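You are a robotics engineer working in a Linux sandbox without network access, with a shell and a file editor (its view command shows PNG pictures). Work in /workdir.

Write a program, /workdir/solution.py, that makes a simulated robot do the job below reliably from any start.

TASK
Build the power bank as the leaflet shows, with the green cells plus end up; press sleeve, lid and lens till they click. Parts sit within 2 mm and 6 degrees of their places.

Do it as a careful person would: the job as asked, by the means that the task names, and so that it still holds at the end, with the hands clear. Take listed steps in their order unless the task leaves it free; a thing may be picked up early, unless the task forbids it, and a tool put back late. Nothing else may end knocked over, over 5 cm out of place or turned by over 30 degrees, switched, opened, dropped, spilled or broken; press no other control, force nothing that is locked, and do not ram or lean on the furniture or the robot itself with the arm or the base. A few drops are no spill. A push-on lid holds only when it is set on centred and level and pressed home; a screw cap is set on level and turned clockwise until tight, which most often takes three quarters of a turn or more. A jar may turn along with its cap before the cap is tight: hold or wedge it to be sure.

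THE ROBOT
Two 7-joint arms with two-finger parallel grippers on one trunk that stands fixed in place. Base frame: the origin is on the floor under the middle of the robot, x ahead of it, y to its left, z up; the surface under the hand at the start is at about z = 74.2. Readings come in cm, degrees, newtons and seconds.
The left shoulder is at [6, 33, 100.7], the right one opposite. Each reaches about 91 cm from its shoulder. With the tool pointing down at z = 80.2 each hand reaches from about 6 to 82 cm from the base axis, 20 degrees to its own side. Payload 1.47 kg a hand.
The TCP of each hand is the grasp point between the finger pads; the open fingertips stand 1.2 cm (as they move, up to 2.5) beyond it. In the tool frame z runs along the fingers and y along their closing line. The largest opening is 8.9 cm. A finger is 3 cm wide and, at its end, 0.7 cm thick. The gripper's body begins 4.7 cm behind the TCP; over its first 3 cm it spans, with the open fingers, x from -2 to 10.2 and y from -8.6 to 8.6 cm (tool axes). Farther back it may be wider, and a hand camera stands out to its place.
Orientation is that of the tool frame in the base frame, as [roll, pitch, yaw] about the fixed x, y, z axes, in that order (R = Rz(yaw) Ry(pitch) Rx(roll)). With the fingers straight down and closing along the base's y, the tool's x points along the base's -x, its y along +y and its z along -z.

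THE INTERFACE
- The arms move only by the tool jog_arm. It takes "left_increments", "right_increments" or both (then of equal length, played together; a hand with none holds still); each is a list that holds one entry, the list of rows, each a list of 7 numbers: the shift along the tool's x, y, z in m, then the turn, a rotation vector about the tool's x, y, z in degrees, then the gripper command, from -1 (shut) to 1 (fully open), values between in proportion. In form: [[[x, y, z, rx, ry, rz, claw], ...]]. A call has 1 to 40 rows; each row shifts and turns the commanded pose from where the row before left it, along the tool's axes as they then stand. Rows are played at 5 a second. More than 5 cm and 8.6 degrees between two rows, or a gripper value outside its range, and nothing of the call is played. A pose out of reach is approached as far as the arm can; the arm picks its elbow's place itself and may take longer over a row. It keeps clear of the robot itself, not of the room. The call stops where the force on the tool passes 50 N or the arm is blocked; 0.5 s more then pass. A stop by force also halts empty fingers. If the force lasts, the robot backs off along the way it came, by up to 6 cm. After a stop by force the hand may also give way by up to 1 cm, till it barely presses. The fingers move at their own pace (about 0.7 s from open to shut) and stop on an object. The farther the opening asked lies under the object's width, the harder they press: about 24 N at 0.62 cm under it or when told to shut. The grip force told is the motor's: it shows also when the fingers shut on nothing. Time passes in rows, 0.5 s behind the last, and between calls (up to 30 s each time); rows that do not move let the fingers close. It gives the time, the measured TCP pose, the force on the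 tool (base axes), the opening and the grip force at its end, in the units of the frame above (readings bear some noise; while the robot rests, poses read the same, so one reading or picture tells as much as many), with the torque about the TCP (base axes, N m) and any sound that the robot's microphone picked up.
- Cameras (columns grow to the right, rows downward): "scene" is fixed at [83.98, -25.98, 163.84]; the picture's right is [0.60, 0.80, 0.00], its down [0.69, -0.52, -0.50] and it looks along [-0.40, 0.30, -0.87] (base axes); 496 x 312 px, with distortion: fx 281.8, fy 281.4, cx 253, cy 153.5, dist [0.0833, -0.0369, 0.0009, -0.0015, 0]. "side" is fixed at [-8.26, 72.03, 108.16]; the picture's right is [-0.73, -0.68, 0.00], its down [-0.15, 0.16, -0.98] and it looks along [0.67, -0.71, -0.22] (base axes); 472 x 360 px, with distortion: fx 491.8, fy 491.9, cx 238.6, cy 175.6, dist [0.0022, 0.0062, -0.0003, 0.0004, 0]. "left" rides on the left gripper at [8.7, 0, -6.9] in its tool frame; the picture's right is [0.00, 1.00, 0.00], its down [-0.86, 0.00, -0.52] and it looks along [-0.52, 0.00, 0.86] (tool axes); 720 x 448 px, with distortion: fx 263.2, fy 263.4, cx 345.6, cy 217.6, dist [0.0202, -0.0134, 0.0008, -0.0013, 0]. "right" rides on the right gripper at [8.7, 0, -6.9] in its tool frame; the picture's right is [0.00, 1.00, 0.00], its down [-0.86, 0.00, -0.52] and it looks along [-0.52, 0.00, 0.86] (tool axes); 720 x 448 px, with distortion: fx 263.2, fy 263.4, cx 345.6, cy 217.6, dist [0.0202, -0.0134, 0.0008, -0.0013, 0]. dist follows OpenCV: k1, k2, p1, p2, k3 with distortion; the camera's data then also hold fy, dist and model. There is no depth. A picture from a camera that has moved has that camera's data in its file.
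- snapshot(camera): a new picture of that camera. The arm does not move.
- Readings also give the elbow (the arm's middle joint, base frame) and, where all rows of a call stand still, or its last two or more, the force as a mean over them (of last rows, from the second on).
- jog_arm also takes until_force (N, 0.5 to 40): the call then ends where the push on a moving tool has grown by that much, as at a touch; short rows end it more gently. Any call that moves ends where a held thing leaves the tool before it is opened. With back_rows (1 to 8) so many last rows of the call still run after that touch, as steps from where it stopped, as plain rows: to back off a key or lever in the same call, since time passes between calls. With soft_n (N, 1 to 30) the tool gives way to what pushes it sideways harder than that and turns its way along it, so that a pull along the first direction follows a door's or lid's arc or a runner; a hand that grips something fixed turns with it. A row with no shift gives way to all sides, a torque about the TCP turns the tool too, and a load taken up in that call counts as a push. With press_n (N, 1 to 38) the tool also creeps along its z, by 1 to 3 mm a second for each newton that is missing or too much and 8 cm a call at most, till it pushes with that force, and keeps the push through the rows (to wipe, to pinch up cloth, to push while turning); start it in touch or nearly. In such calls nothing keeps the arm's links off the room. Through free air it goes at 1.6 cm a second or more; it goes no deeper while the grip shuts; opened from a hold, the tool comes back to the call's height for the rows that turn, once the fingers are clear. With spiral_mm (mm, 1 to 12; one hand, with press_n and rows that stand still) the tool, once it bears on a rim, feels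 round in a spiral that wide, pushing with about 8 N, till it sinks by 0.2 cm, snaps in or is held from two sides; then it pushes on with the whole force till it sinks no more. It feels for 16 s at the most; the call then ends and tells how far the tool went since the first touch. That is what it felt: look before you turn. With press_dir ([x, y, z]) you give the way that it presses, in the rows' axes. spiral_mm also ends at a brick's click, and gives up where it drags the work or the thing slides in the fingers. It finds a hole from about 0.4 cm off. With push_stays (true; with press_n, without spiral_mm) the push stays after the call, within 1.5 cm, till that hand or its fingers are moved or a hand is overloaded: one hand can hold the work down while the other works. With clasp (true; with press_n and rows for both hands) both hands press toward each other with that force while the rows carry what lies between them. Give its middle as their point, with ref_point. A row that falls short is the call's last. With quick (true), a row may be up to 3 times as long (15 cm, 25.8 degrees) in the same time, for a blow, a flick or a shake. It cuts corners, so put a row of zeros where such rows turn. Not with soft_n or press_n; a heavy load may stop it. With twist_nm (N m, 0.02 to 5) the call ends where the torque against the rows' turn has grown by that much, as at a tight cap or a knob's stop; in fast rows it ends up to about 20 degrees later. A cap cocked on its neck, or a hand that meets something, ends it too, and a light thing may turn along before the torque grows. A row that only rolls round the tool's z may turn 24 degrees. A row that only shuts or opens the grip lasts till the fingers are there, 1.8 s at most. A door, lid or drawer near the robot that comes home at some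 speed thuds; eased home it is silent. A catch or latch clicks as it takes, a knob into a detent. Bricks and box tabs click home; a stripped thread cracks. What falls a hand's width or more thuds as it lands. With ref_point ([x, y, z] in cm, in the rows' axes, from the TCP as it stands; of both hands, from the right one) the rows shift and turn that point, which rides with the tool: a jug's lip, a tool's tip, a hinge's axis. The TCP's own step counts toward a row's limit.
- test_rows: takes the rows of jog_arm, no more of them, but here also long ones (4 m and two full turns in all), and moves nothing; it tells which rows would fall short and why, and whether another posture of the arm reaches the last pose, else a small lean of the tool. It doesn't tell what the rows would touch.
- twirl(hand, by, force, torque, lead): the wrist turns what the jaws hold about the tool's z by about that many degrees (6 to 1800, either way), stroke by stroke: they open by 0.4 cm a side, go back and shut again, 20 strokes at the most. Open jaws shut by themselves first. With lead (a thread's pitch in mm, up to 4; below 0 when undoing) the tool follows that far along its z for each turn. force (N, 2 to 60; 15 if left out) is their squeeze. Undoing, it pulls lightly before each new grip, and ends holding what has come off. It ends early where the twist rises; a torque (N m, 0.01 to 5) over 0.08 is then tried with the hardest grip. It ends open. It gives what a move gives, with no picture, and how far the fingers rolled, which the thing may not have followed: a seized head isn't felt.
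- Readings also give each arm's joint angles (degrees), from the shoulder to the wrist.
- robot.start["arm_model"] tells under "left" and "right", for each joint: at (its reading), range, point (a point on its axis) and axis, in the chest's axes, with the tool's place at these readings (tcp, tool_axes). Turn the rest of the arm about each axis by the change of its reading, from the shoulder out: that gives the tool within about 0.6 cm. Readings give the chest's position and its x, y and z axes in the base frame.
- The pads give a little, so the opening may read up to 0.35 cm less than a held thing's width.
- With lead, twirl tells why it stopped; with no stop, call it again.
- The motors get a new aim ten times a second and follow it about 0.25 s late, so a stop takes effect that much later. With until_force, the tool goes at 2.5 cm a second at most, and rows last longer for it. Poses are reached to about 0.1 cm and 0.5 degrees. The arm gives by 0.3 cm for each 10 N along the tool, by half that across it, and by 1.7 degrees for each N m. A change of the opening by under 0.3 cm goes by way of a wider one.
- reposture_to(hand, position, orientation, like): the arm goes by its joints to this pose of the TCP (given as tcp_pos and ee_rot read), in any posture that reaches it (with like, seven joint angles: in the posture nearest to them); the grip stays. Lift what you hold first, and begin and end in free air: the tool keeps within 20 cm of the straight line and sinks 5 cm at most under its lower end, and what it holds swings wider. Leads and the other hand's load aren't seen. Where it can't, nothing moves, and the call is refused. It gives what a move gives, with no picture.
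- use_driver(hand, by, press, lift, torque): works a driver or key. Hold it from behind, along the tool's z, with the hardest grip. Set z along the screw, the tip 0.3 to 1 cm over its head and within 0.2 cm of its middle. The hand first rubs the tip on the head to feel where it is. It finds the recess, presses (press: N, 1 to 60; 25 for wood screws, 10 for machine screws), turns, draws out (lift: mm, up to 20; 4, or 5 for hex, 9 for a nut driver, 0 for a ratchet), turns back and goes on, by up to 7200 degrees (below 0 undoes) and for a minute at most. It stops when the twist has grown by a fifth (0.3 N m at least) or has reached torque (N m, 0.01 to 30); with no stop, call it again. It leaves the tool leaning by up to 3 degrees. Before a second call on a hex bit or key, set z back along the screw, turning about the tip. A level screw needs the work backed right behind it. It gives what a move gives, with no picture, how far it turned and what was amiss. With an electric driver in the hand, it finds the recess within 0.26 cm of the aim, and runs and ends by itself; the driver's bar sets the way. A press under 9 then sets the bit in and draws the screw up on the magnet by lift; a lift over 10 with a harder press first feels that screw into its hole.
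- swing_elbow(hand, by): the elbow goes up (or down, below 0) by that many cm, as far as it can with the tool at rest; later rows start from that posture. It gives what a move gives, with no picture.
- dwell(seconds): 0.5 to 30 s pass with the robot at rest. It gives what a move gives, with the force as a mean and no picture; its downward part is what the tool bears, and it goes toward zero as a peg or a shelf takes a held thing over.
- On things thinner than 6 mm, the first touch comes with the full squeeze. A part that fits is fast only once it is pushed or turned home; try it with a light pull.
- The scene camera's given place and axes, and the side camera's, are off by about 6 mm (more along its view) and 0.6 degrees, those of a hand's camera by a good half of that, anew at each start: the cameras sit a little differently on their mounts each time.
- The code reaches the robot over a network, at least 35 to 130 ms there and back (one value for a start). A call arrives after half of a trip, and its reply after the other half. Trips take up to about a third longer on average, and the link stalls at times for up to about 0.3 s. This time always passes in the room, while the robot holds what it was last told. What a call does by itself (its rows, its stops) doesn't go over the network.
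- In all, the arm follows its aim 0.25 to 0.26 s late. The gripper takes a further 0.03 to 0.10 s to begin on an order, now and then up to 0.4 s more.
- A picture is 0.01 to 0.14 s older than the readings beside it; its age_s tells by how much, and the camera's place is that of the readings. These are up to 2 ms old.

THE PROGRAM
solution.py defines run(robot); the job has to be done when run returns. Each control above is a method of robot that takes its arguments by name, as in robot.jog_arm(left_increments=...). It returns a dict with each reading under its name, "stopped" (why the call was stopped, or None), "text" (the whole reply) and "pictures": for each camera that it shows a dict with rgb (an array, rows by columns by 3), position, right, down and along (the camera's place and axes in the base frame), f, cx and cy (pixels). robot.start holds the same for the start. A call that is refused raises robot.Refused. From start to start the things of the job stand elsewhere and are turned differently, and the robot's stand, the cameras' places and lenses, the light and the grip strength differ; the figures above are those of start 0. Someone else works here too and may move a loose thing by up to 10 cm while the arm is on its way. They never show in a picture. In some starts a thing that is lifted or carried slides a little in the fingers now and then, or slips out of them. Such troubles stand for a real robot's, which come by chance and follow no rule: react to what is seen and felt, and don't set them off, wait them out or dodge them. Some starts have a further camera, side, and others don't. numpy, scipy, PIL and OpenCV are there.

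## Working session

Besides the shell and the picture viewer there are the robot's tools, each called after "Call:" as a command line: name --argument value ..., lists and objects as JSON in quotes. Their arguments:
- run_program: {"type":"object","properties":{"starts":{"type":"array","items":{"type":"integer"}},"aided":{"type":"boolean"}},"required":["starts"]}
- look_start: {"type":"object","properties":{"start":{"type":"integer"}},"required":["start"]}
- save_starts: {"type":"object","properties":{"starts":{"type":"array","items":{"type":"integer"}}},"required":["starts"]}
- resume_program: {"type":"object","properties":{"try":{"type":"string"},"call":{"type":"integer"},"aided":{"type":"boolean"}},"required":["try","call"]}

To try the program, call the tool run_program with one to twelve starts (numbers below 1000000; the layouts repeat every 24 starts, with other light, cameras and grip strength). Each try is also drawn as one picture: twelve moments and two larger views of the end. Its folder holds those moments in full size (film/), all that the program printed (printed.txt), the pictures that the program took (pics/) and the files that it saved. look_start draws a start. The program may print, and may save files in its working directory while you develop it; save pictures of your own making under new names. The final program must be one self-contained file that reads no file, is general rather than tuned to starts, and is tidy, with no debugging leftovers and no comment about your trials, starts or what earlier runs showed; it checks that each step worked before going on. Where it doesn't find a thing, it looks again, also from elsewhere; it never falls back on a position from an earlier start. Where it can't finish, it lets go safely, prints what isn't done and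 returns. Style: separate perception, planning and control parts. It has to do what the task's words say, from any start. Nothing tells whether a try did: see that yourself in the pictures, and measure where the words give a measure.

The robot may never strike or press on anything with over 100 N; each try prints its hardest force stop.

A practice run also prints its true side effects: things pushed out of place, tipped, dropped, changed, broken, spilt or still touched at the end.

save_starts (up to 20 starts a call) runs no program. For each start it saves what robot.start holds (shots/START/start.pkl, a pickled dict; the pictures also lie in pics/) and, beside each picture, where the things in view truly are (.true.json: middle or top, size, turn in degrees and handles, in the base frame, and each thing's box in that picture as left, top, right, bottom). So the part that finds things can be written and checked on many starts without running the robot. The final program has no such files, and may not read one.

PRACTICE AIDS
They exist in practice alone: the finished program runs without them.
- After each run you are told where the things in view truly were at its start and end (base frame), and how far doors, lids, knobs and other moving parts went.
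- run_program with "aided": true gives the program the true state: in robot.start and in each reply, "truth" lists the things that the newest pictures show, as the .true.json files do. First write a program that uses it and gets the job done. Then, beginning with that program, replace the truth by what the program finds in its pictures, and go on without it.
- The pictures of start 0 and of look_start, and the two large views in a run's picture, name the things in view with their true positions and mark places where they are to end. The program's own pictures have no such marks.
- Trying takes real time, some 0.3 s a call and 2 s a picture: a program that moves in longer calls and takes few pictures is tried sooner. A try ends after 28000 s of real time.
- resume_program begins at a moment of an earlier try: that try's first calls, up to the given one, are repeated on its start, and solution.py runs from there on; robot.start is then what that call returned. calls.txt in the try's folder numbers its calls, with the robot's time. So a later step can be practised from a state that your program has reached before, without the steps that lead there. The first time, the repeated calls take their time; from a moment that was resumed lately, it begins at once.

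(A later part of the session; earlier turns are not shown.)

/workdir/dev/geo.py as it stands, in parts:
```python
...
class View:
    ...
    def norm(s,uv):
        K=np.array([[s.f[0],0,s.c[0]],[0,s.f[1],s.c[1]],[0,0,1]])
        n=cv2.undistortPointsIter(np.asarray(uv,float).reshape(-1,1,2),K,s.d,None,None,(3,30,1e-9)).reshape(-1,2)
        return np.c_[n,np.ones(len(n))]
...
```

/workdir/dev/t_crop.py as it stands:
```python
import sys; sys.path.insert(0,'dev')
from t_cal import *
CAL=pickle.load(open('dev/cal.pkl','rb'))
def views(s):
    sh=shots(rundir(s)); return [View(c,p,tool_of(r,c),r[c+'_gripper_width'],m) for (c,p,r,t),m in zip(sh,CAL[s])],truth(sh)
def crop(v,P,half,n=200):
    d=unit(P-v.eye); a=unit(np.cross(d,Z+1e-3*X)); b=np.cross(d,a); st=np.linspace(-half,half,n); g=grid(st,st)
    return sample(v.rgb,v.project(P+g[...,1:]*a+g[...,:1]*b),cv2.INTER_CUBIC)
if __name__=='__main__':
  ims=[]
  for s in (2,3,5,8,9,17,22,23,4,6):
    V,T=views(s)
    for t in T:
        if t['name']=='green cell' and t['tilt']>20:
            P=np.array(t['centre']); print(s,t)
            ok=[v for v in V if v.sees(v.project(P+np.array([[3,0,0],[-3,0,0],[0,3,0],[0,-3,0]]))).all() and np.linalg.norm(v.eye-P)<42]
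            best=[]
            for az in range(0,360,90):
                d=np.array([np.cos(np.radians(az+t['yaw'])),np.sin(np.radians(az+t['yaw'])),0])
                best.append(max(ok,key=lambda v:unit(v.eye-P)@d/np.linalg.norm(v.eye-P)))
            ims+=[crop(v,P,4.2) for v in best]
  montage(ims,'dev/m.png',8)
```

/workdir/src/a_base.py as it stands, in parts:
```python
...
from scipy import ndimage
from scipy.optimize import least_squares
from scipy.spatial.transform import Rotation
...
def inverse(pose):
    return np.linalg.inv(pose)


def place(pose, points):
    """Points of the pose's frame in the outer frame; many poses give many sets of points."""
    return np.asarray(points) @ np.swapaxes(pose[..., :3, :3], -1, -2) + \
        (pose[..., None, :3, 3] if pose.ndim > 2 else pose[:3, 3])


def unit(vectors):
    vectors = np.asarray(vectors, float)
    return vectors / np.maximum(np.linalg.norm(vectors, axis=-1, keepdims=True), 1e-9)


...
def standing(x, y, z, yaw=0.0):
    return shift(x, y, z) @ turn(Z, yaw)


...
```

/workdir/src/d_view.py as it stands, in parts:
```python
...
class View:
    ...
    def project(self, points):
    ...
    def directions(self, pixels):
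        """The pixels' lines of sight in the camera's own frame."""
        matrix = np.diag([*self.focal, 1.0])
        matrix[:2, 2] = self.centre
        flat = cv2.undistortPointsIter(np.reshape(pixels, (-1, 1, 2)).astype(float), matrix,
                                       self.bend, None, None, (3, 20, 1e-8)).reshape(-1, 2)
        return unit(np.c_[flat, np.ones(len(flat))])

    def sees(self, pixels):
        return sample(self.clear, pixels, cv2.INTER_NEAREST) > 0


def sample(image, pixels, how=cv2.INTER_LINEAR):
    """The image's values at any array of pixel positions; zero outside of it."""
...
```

View /workdir/dev/m.png

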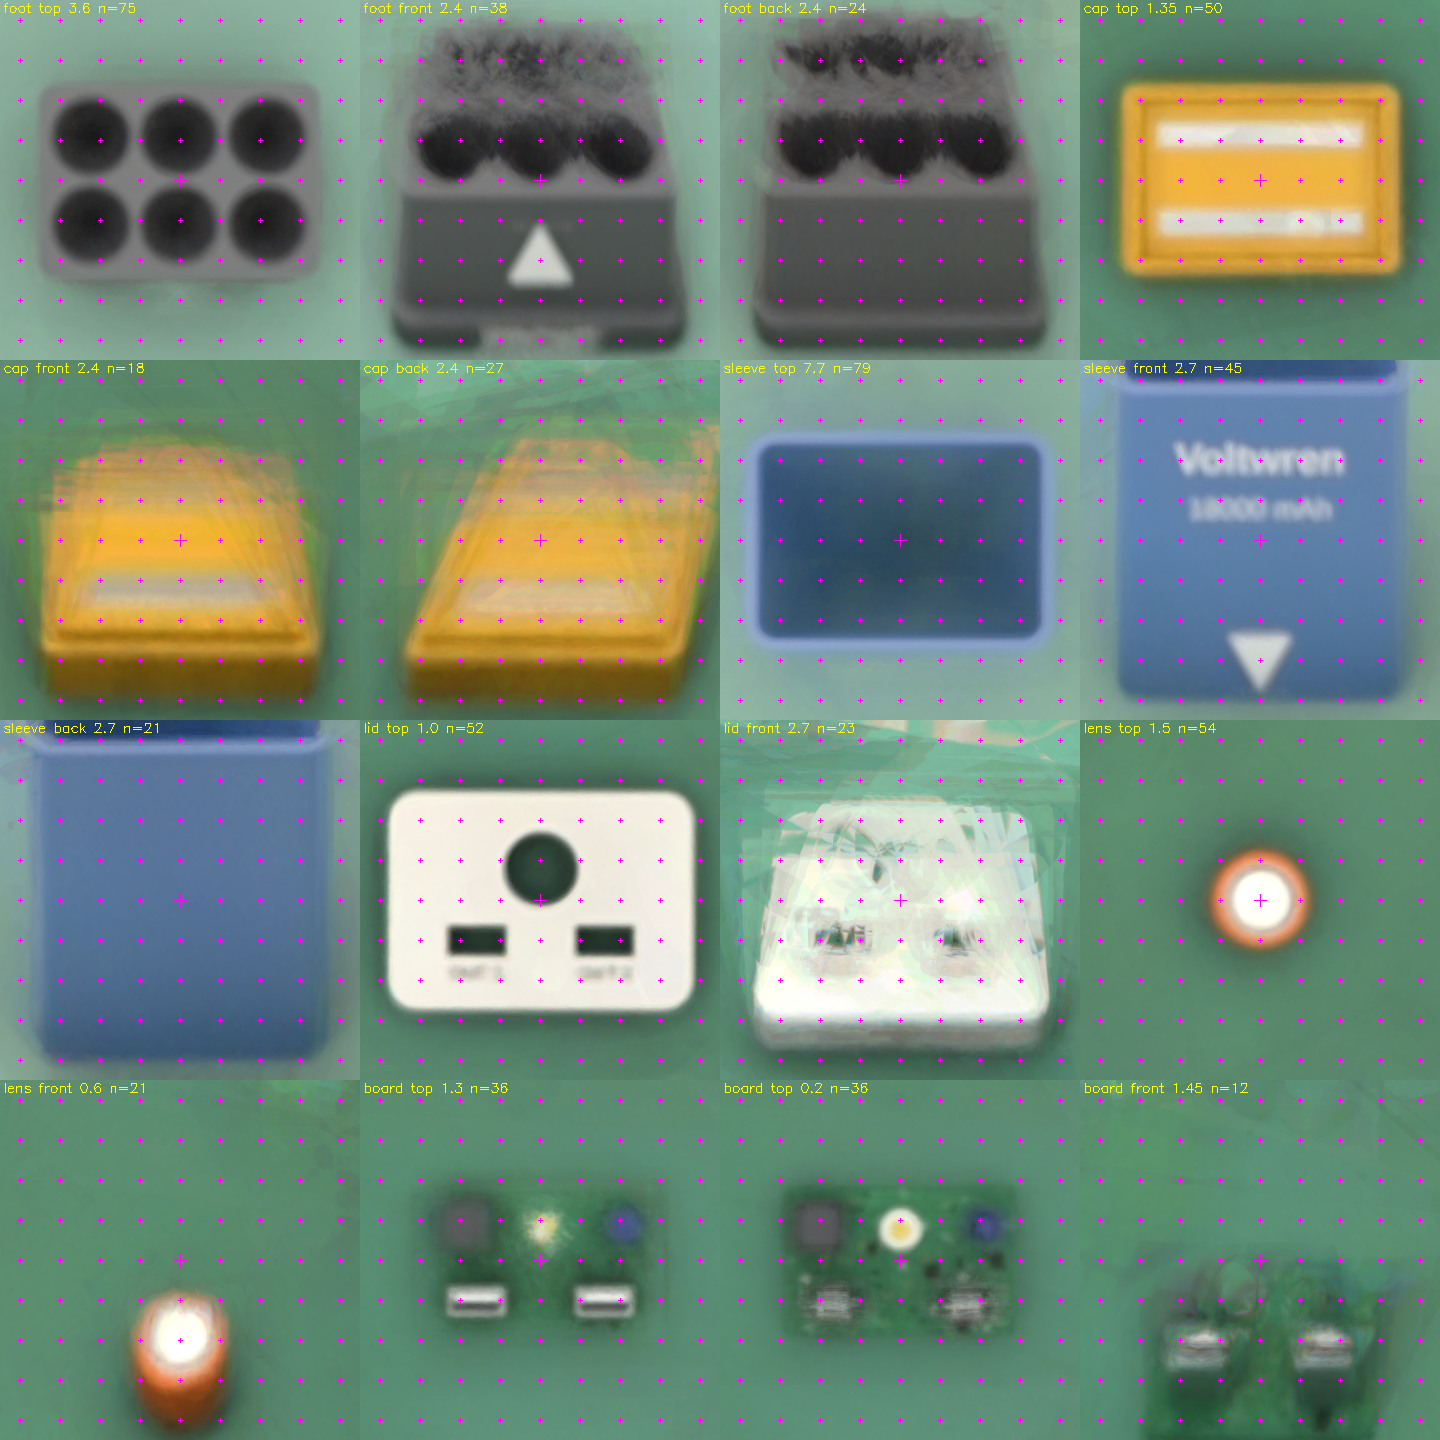

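```bash
cd /workdir && cat > src/c_shapes.py <<'E'
# Colours as they look in a picture that is scaled to give the mat its own colour.
PALETTE = {"mat": (70, 115, 90), "white": (200, 200, 190), "metal": (160, 160, 160),
           "grey": (60, 60, 60), "black": (15, 15, 15), "green": (65, 145, 70),
           "pcb": (40, 90, 50), "yellow": (200, 140, 35), "orange": (185, 90, 40),
           "blue": (40, 65, 125)}
COLOURS = list(PALETTE)


@dataclass(frozen=True)
class Prism:
    """An upright solid with rounded corners, or a hollow; `on` is the colour around it."""
    x: float
    y: float
    half_x: float
    half_y: float
    corner: float
    bottom: float
    top: float
    colour: str
    on: str = "mat"
    hollow: bool = False

    def covers(self, x, y):
        dx = np.maximum(np.abs(x - self.x) - self.half_x + self.corner, 0)
        dy = np.maximum(np.abs(y - self.y) - self.half_y + self.corner, 0)
        return dx * dx + dy * dy <= self.corner ** 2

    def centre_of_corner(self, outward):
        core = np.array([self.half_x, self.half_y]) - self.corner
        return np.array([self.x, self.y]) + np.sign(outward) * core

    def outline(self, spacing=0.22):
        """Points round the prism as seen from above, and their outward directions."""
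        count = 4 * int(np.ceil(np.pi * self.corner / 2 / spacing))
        angles = (np.arange(count) + 0.5) * 2 * np.pi / count
        outward = np.c_[np.cos(angles), np.sin(angles)]
        points = [self.centre_of_corner(outward) + self.corner * outward]
        normals = [outward]
        half = np.array([self.half_x, self.half_y])
        for axis, sign in itertools.product((0, 1), (1, -1)):
            straight = half[1 - axis] - self.corner
            along = np.linspace(-straight, straight, int(2 * straight / spacing) + 2)[1:-1]
            normal = sign * np.eye(2)[axis]
            points.append([self.x, self.y] + normal * half + np.outer(along, np.eye(2)[1 - axis]))
            normals.append(np.tile(normal, (len(along), 1)))
        return np.vstack(points), np.vstack(normals)


def disc(x, y, radius, bottom, top, colour, on="mat", hollow=False):
    return Prism(x, y, radius, radius, radius, bottom, top, colour, on, hollow)


class Shape:
    """What a part looks like from any side, and the room it takes."""

    CELL = 0.05

    def __init__(self, name, prisms, mark=None):
        self.name, self.prisms, self.mark = name, prisms, mark
        self.half = np.max([(abs(p.x) + p.half_x, abs(p.y) + p.half_y) for p in prisms], 0)
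        self.height = max(p.top for p in prisms)
        self.middle = Z * self.height / 2
        self.radius = np.linalg.norm([*self.half, self.height / 2])
        self.origin = -np.r_[self.half, 0] - 3.5 * self.CELL
        x, y, z = (np.arange(low, high + 0.2, self.CELL)
                   for low, high in zip(self.origin, [*self.half, self.height]))
        self.voxels = np.zeros((len(x), len(y), len(z)), np.uint8)
        for p in prisms:
            layers = self.voxels[:, :, np.searchsorted(z, p.bottom):np.searchsorted(z, p.top)]
            layers[p.covers(x[:, None], y)] = 0 if p.hollow else COLOURS.index(p.colour) + 1
        solid = self.voxels > 0
        where = np.argwhere(solid & ~ndimage.binary_erosion(solid))
        where = where[where.sum(1) % 3 == 0]
        self.skin = self.origin + where * self.CELL
        self.skin_colours = self.voxels[tuple(where.T)] - 1
        self.cloud = self.skin[np.unique(where // 5, axis=0, return_index=True)[1]]
        self.hull = self.skin[ConvexHull(self.skin).vertices]
        self.templates = {}

    def contains(self, points):
        index = np.rint((points - self.origin) / self.CELL).astype(int)
        index = np.clip(index, 0, np.array(self.voxels.shape) - 1)
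        return self.voxels[index[..., 0], index[..., 1], index[..., 2]] > 0

    def template(self, towards):
        """Points seen from a direction: their colours (-1 for beside the part) and weights."""
        if towards not in self.templates:
            ahead = unit(towards)
            right = unit(np.cross(ahead, [0.31, 0.17, 0.05]))
            cell = 0.15
            size = int(2 * self.radius / cell) + 12
            order = np.argsort(self.skin @ ahead)
            basis = np.array([right, np.cross(ahead, right)])
            at = np.rint((self.skin[order] - self.middle) @ basis.T / cell).astype(int) + size // 2
            nearest = np.full((size, size), -1)
            nearest[at[:, 0], at[:, 1]] = order
            gap, source = ndimage.distance_transform_edt(nearest < 0, return_indices=True)
            offset = np.moveaxis(np.indices((size, size)) - source, 0, -1) * cell
            chosen = nearest[source[0], source[1]]
            points = self.skin[chosen] + offset @ basis
            colours = np.where(gap == 0, self.skin_colours[chosen].astype(int), -1)
            inner = ndimage.binary_erosion(nearest >= 0)
            rim = inner & ~ndimage.binary_erosion(inner, iterations=3)
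            groups = [((gap > 0.9) & (gap < 3), -1)]
            groups += [(zone & (colours == colour), colour) for colour in range(len(COLOURS))
                       for zone in (rim, inner & ~rim)]
            rows = []
            for group, colour in groups:
                if group.sum() > 3:
                    count = int(min(group.sum(), 2.6 * np.sqrt(group.sum())))
                    rows.append(np.c_[np.random.default_rng(0).permutation(points[group])[:count],
                                      np.full(count, colour)])
            rows = np.vstack(rows)
            self.templates[towards] = rows[:, :3], rows[:, 3].astype(int)
        return self.templates[towards]

    def edges(self, eye):
        """The edges that show from a place: points, tangents, outward directions, contrasts."""
        rows = []
        for p in self.prisms:
            own, around = np.array(PALETTE[p.colour], float), np.array(PALETTE[p.on], float)
            flat, normal = p.outline()
            outward, along = np.c_[normal, 0 * normal[:, 0]], np.c_[-normal[:, 1], normal[:, 0]]
            tangent = np.c_[along, 0 * normal[:, 0]]
            tall = p.top - p.bottom > 0.3 and not p.hollow
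            front = ((eye[:2] - flat) * normal).sum(1) > 0
            for level, up in ((p.top, 1), (p.bottom, -1))[:1 + tall]:
                points = np.c_[flat, np.full(len(flat), level)]
                face = (eye[2] - level) * up > 0
                sight = unit(eye - points)
                wall = np.abs((sight * outward).sum(1)) * (p.top - p.bottom) > 0.2
                fold = (front & wall & face & tall)[:, None]
                contrast = np.where(fold, np.ones(3) * up, own - around)
                probe = points + 0.08 * (outward * (-1 if p.hollow else 1) + Z * (up if face else 1))
                keep = face | front & wall
                leaving = outward if face else np.tile(Z * up, (len(flat), 1))
                rows.append(np.c_[points, tangent, leaving, contrast, probe,
                                  np.where(fold, 0.4, 1.0)][keep])
            to_eye = eye[:2] - [p.x, p.y]
            if p.top - p.bottom > 1.2 and not p.hollow and np.linalg.norm(to_eye) > 2 * p.half_x:
                levels = np.arange(p.bottom + 0.3, p.top - 0.2, 0.25)
                for sign in (1, -1):
                    centre = p.centre_of_corner(sign * np.array([-to_eye[1], to_eye[0]]))
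                    line = eye[:2] - centre
                    angle = np.arctan2(line[1], line[0]) + \
                        sign * np.arccos(p.corner / np.linalg.norm(line))
                    out = np.array([np.cos(angle), np.sin(angle), 0])
                    points = np.r_[centre, 0] + p.corner * out + np.outer(levels, Z)
                    rows.append(np.c_[points, np.tile(np.r_[Z, out, own - around], (len(levels), 1)),
                                      points + 0.08 * out, np.ones(len(levels))])
        rows = np.vstack(rows)
        probes = rows[:, 12:15]
        march = probes + unit(eye - probes) * np.arange(0, 2 * self.radius, 0.1)[:, None, None]
        rows = rows[~self.contains(march).any(0)]
        return rows[:, :3], rows[:, 3:6], rows[:, 6:9], unit(rows[:, 9:12]), rows[:, 15]


def cell_prisms(x=0.0, y=0.0):
    return [disc(x, y, 0.9, 0, 6.45, "green"), disc(x, y, 0.68, 6.4, 6.5, "white", "green")]


HOLES = [(x, y) for y in (1.1, -1.1) for x in (-2.2, 0.0, 2.2)]
FOOT = Shape("foot", [Prism(0, 0, 3.8, 2.7, 0.6, 0, 0.8, "black"),
                      Prism(0, 0, 3.5, 2.4, 0.35, 0.8, 3.6, "black"),
                      Prism(0, 0, 3.5, 2.4, 0.35, 3.5, 3.6, "grey")]
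             + [disc(x, y, 0.96, 0.75, 3.6, "black", "grey", True) for x, y in HOLES]
             + [disc(x, y, 0.5, 0.7, 0.8, "metal", "black") for x, y in HOLES],
             mark=(0, -2.4, 1.9))
CELL = Shape("green cell", cell_prisms())
CELL_PACK = Shape("cells", [prism for x, y in HOLES for prism in cell_prisms(x, y)])
CAP = Shape("cap", [Prism(0, 0, 3.5, 2.4, 0.35, 0, 1.35, "yellow"),
                    Prism(0, 0, 3.05, 2.0, 0.1, 1.1, 1.35, "yellow", "yellow", True)]
            + [Prism(0, y, 2.6, 0.33, 0.03, 1.05, 1.12, "metal", "yellow") for y in (-1.1, 1.1)])
BOARD = Shape("board", [Prism(0, 0, 2.9, 1.9, 0.1, 0, 0.16, "pcb"),
                        disc(0, 0.8, 0.53, 0.16, 0.3, "white", "pcb"),
                        disc(0, 0.8, 0.25, 0.25, 0.32, "yellow", "white"),
                        Prism(-2.0, 0.85, 0.6, 0.6, 0.15, 0.16, 0.7, "grey", "pcb"),
                        disc(2.1, 0.9, 0.42, 0.16, 0.8, "blue", "pcb")]
              + [Prism(x, -1.02, 0.71, 0.34, 0.05, bottom, top, colour, "pcb")
                 for x in (-1.6, 1.6)
                 for bottom, top, colour in ((0.16, 1.2, "pcb"), (1.2, 1.3, "metal"))])
SLEEVE = Shape("sleeve", [Prism(0, 0, 3.8, 2.7, 0.6, 0, 7.7, "blue"),
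                          Prism(0, 0, 3.57, 2.47, 0.4, 0, 7.7, "black", "blue", True)],
               mark=(0, -2.7, 1.2))
LID = Shape("lid", [Prism(0, 0, 3.5, 2.4, 0.4, 0, 0.3, "white"),
                    Prism(0, 0, 3.8, 2.7, 0.65, 0.3, 1.0, "white"),
                    disc(0, 0.8, 0.93, 0, 1.0, "black", "white", True)]
            + [Prism(x, -1.0, 0.75, 0.37, 0.03, 0, 1.0, "black", "white", True)
               for x in (-1.6, 1.6)])
LENS = Shape("lens", [disc(0, 0, 0.88, 0, 0.6, "orange"), disc(0, 0, 1.2, 0.6, 1.4, "orange"),
                      disc(0, 0, 0.88, 1.35, 1.5, "white", "orange")])

E
sed -i 's/^from scipy.optimize import least_squares$/from scipy.spatial import ConvexHull/' src/a_base.py
cat > dev/t_col.py <<'E'
import sys; sys.path.insert(0,'dev')
from t_crop import *
t0=time.time(); exec(open('src/c_shapes.py').read()); print('shapes',time.time()-t0)
SH={'foot':FOOT,'green cell':CELL,'cap':CAP,'board':BOARD,'sleeve':SLEEVE,'lid':LID,'lens':LENS}
def matcol(v):
    b=np.float32(v.rgb[::4,::4])[v.clear[::4,::4]>0]+1
    m=(b[:,1]>1.15*b[:,0])&(b[:,1]>b[:,2]*0.9)&(b[:,1]>35)&(b[:,2]>0.8*b[:,0])
    return np.median(b[m],0),m.mean()
D={}
for s in range(24):
    V,T=views(s)
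    for side in ('left','right'):
        M=np.array([matcol(v)[0] for v in V if v.side==side]); m=np.median(M,0); 
        if s%3==0: print(s,side,m,(M[:,1]/m[1]).std().round(3),np.log(M[:,0]/M[:,1]).std().round(3))
        for v in V:
            if v.side!=side: continue
            g=np.array(PALETTE['mat'])/m
            b=np.float32(v.rgb[::12,::12])[v.clear[::12,::12]>0]*g
            for t in T:
                for n,sh in SH.items():
                    if n in t['name'] and t['tilt']==0 and t['foot_top_z'][0]<74.3:
                        P=standing(*t['centre'][:2],t['foot_top_z'][0],t['yaw']); d=place(inverse(P),v.eye)-sh.middle
                        if np.linalg.norm(d)>33: continue
                        pts,col=sh.template(tuple(np.rint(unit(d)*4).astype(int)))
                        px=v.project(place(P,pts)); ok=v.sees(px); c=sample(v.rgb,px)*g
                        for k in set(col): D.setdefault((n,COLOURS[k] if k>=0 else 'halo'),[]).append(c[ok&(col==k)])
D={k:np.vstack(v) for k,v in D.items()}
pickle.dump(D,open('dev/cols.pkl','wb'))
keys=[k for k in D if k[1]!='halo']+[('cap','halo'),('lens','halo')]
ims=[]
for k in keys:
    c=D[k]+8; a=np.log(c[:,0]/c[:,1]); b=np.log(c[:,2]/c[:,1]); l=np.log(c[:,1]/123)
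    q=lambda x:np.percentile(x,[5,25,50,75,95]).round(2)
    print(k,len(c),np.median(D[k],0).round(),'r/g',q(a),'b/g',q(b),'l',q(l))
E
python3 dev/t_col.py
```

```text
shapes 0.19946742057800293
0 left [ 66.5 100.5  79. ] 0.051 0.009
0 right [ 70.  110.   88.5] 0.053 0.008
3 left [64.  99.5 80. ] 0.067 0.009
3 right [60.  95.5 76.5] 0.056 0.007
6 left [ 89. 135. 111.] 0.077 0.012
6 right [ 85. 127. 103.] 0.086 0.006
9 left [ 73.  117.5  96.5] 0.07 0.016
9 right [ 69.5 115.5  99. ] 0.086 0.008
12 left [66. 99. 79.] 0.06 0.011
12 right [ 73. 105.  82.] 0.058 0.008
15 left [49.5 79.  65. ] 0.065 0.012
15 right [68. 99. 80.] 0.056 0.007
18 left [ 70. 104.  82.] 0.069 0.015
18 right [ 73. 113.  92.] 0.057 0.007
21 left [ 73.5 111.   85.5] 0.069 0.009
21 right [65.5 98.5 77.5] 0.061 0.006
('foot', 'grey') 20082 [46. 51. 48.] r/g [-0.18 -0.08 -0.06 -0.05 -0.03] b/g [-0.1  -0.05 -0.04 -0.02 -0.  ] l [-1.24 -0.92 -0.74 -0.58 -0.4 ]
('foot', 'black') 25287 [23. 28. 26.] r/g [-0.3  -0.16 -0.1  -0.05  0.03] b/g [-0.17 -0.1  -0.06 -0.02  0.05] l [-2.42 -1.72 -1.22 -0.91 -0.53]
('green cell', 'white') 29625 [178. 202. 176.] r/g [-0.32 -0.17 -0.1  -0.07 -0.04] b/g [-0.3  -0.18 -0.11 -0.08 -0.05] l [0.24 0.43 0.54 0.63 0.74]
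('green cell', 'green') 58343 [ 46. 102.  57.] r/g [-0.8  -0.75 -0.71 -0.64 -0.41] b/g [-0.62 -0.58 -0.53 -0.47 -0.35] l [-0.58 -0.29 -0.11  0.08  0.34]
('cap', 'metal') 6939 [169. 168. 140.] r/g [-0.15 -0.06 -0.03  0.02  0.1 ] b/g [-0.45 -0.23 -0.14 -0.09 -0.05] l [-0.03  0.18  0.36  0.57  0.74]
('cap', 'yellow') 19165 [161. 133.  50.] r/g [-0.04  0.14  0.18  0.21  0.24] b/g [-1.23 -1.05 -0.89 -0.71 -0.37] l [-0.35  0.    0.14  0.24  0.38]
('lens', 'orange') 4226 [151. 100.  60.] r/g [0.1  0.27 0.38 0.47 0.55] b/g [-0.8  -0.6  -0.45 -0.3  -0.17] l [-0.87 -0.41 -0.13  0.07  0.29]
('lens', 'white') 6335 [188. 191. 174.] r/g [-0.1  -0.07 -0.05  0.04  0.17] b/g [-0.2  -0.13 -0.09 -0.08 -0.05] l [0.05 0.28 0.48 0.63 0.74]
('foot', 'metal') 2992 [84. 92. 87.] r/g [-0.12 -0.09 -0.08 -0.07 -0.04] b/g [-0.09 -0.06 -0.04 -0.03 -0.  ] l [-1.13 -0.67 -0.21  0.2   0.61]
('sleeve', 'blue') 33471 [29. 54. 80.] r/g [-0.68 -0.59 -0.53 -0.42 -0.25] b/g [0.09 0.28 0.39 0.5  0.65] l [-1.65 -1.09 -0.68 -0.42 -0.12]
('board', 'white') 1770 [150. 170. 144.] r/g [-0.34 -0.18 -0.12 -0.08 -0.03] b/g [-0.3  -0.2  -0.16 -0.13 -0.1 ] l [-0.1   0.21  0.37  0.47  0.57]
('board', 'metal') 3381 [109. 124. 112.] r/g [-0.24 -0.14 -0.1  -0.07 -0.05] b/g [-0.18 -0.12 -0.09 -0.07 -0.05] l [-0.51 -0.16  0.07  0.28  0.5 ]
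('board', 'grey') 3498 [59. 70. 65.] r/g [-0.49 -0.26 -0.15 -0.08 -0.06] b/g [-0.28 -0.15 -0.07 -0.02 -0.01] l [-0.95 -0.61 -0.46 -0.36 -0.23]
('board', 'pcb') 9867 [47. 88. 61.] r/g [-0.71 -0.61 -0.51 -0.37 -0.18] b/g [-0.42 -0.38 -0.32 -0.24 -0.11] l [-0.66 -0.4  -0.25 -0.11  0.21]
('board', 'yellow') 725 [176. 177. 115.] r/g [-0.07 -0.03 -0.01  0.01  0.03] b/g [-0.73 -0.54 -0.41 -0.31 -0.19] l [0.25 0.35 0.41 0.48 0.57]
('board', 'blue') 1997 [44. 66. 80.] r/g [-0.72 -0.49 -0.34 -0.23 -0.17] b/g [-0.19  0.04  0.2   0.32  0.42] l [-1.3  -0.74 -0.51 -0.38 -0.17]
('lid', 'white') 22027 [182. 193. 177.] r/g [-0.13 -0.08 -0.06 -0.05 -0.04] b/g [-0.11 -0.09 -0.08 -0.08 -0.07] l [-0.11  0.4   0.49  0.57  0.63]
('cap', 'halo') 8451 [59. 89. 66.] r/g [-0.47 -0.44 -0.38 -0.22 -0.02] b/g [-0.53 -0.32 -0.24 -0.22 -0.14] l [-0.66 -0.37 -0.24 -0.12  0.1 ]
('lens', 'halo') 5418 [64. 89. 68.] r/g [-0.46 -0.42 -0.33 -0.13  0.14] b/g [-0.37 -0.28 -0.24 -0.22 -0.2 ] l [-0.71 -0.39 -0.23 -0.11  0.02]
```

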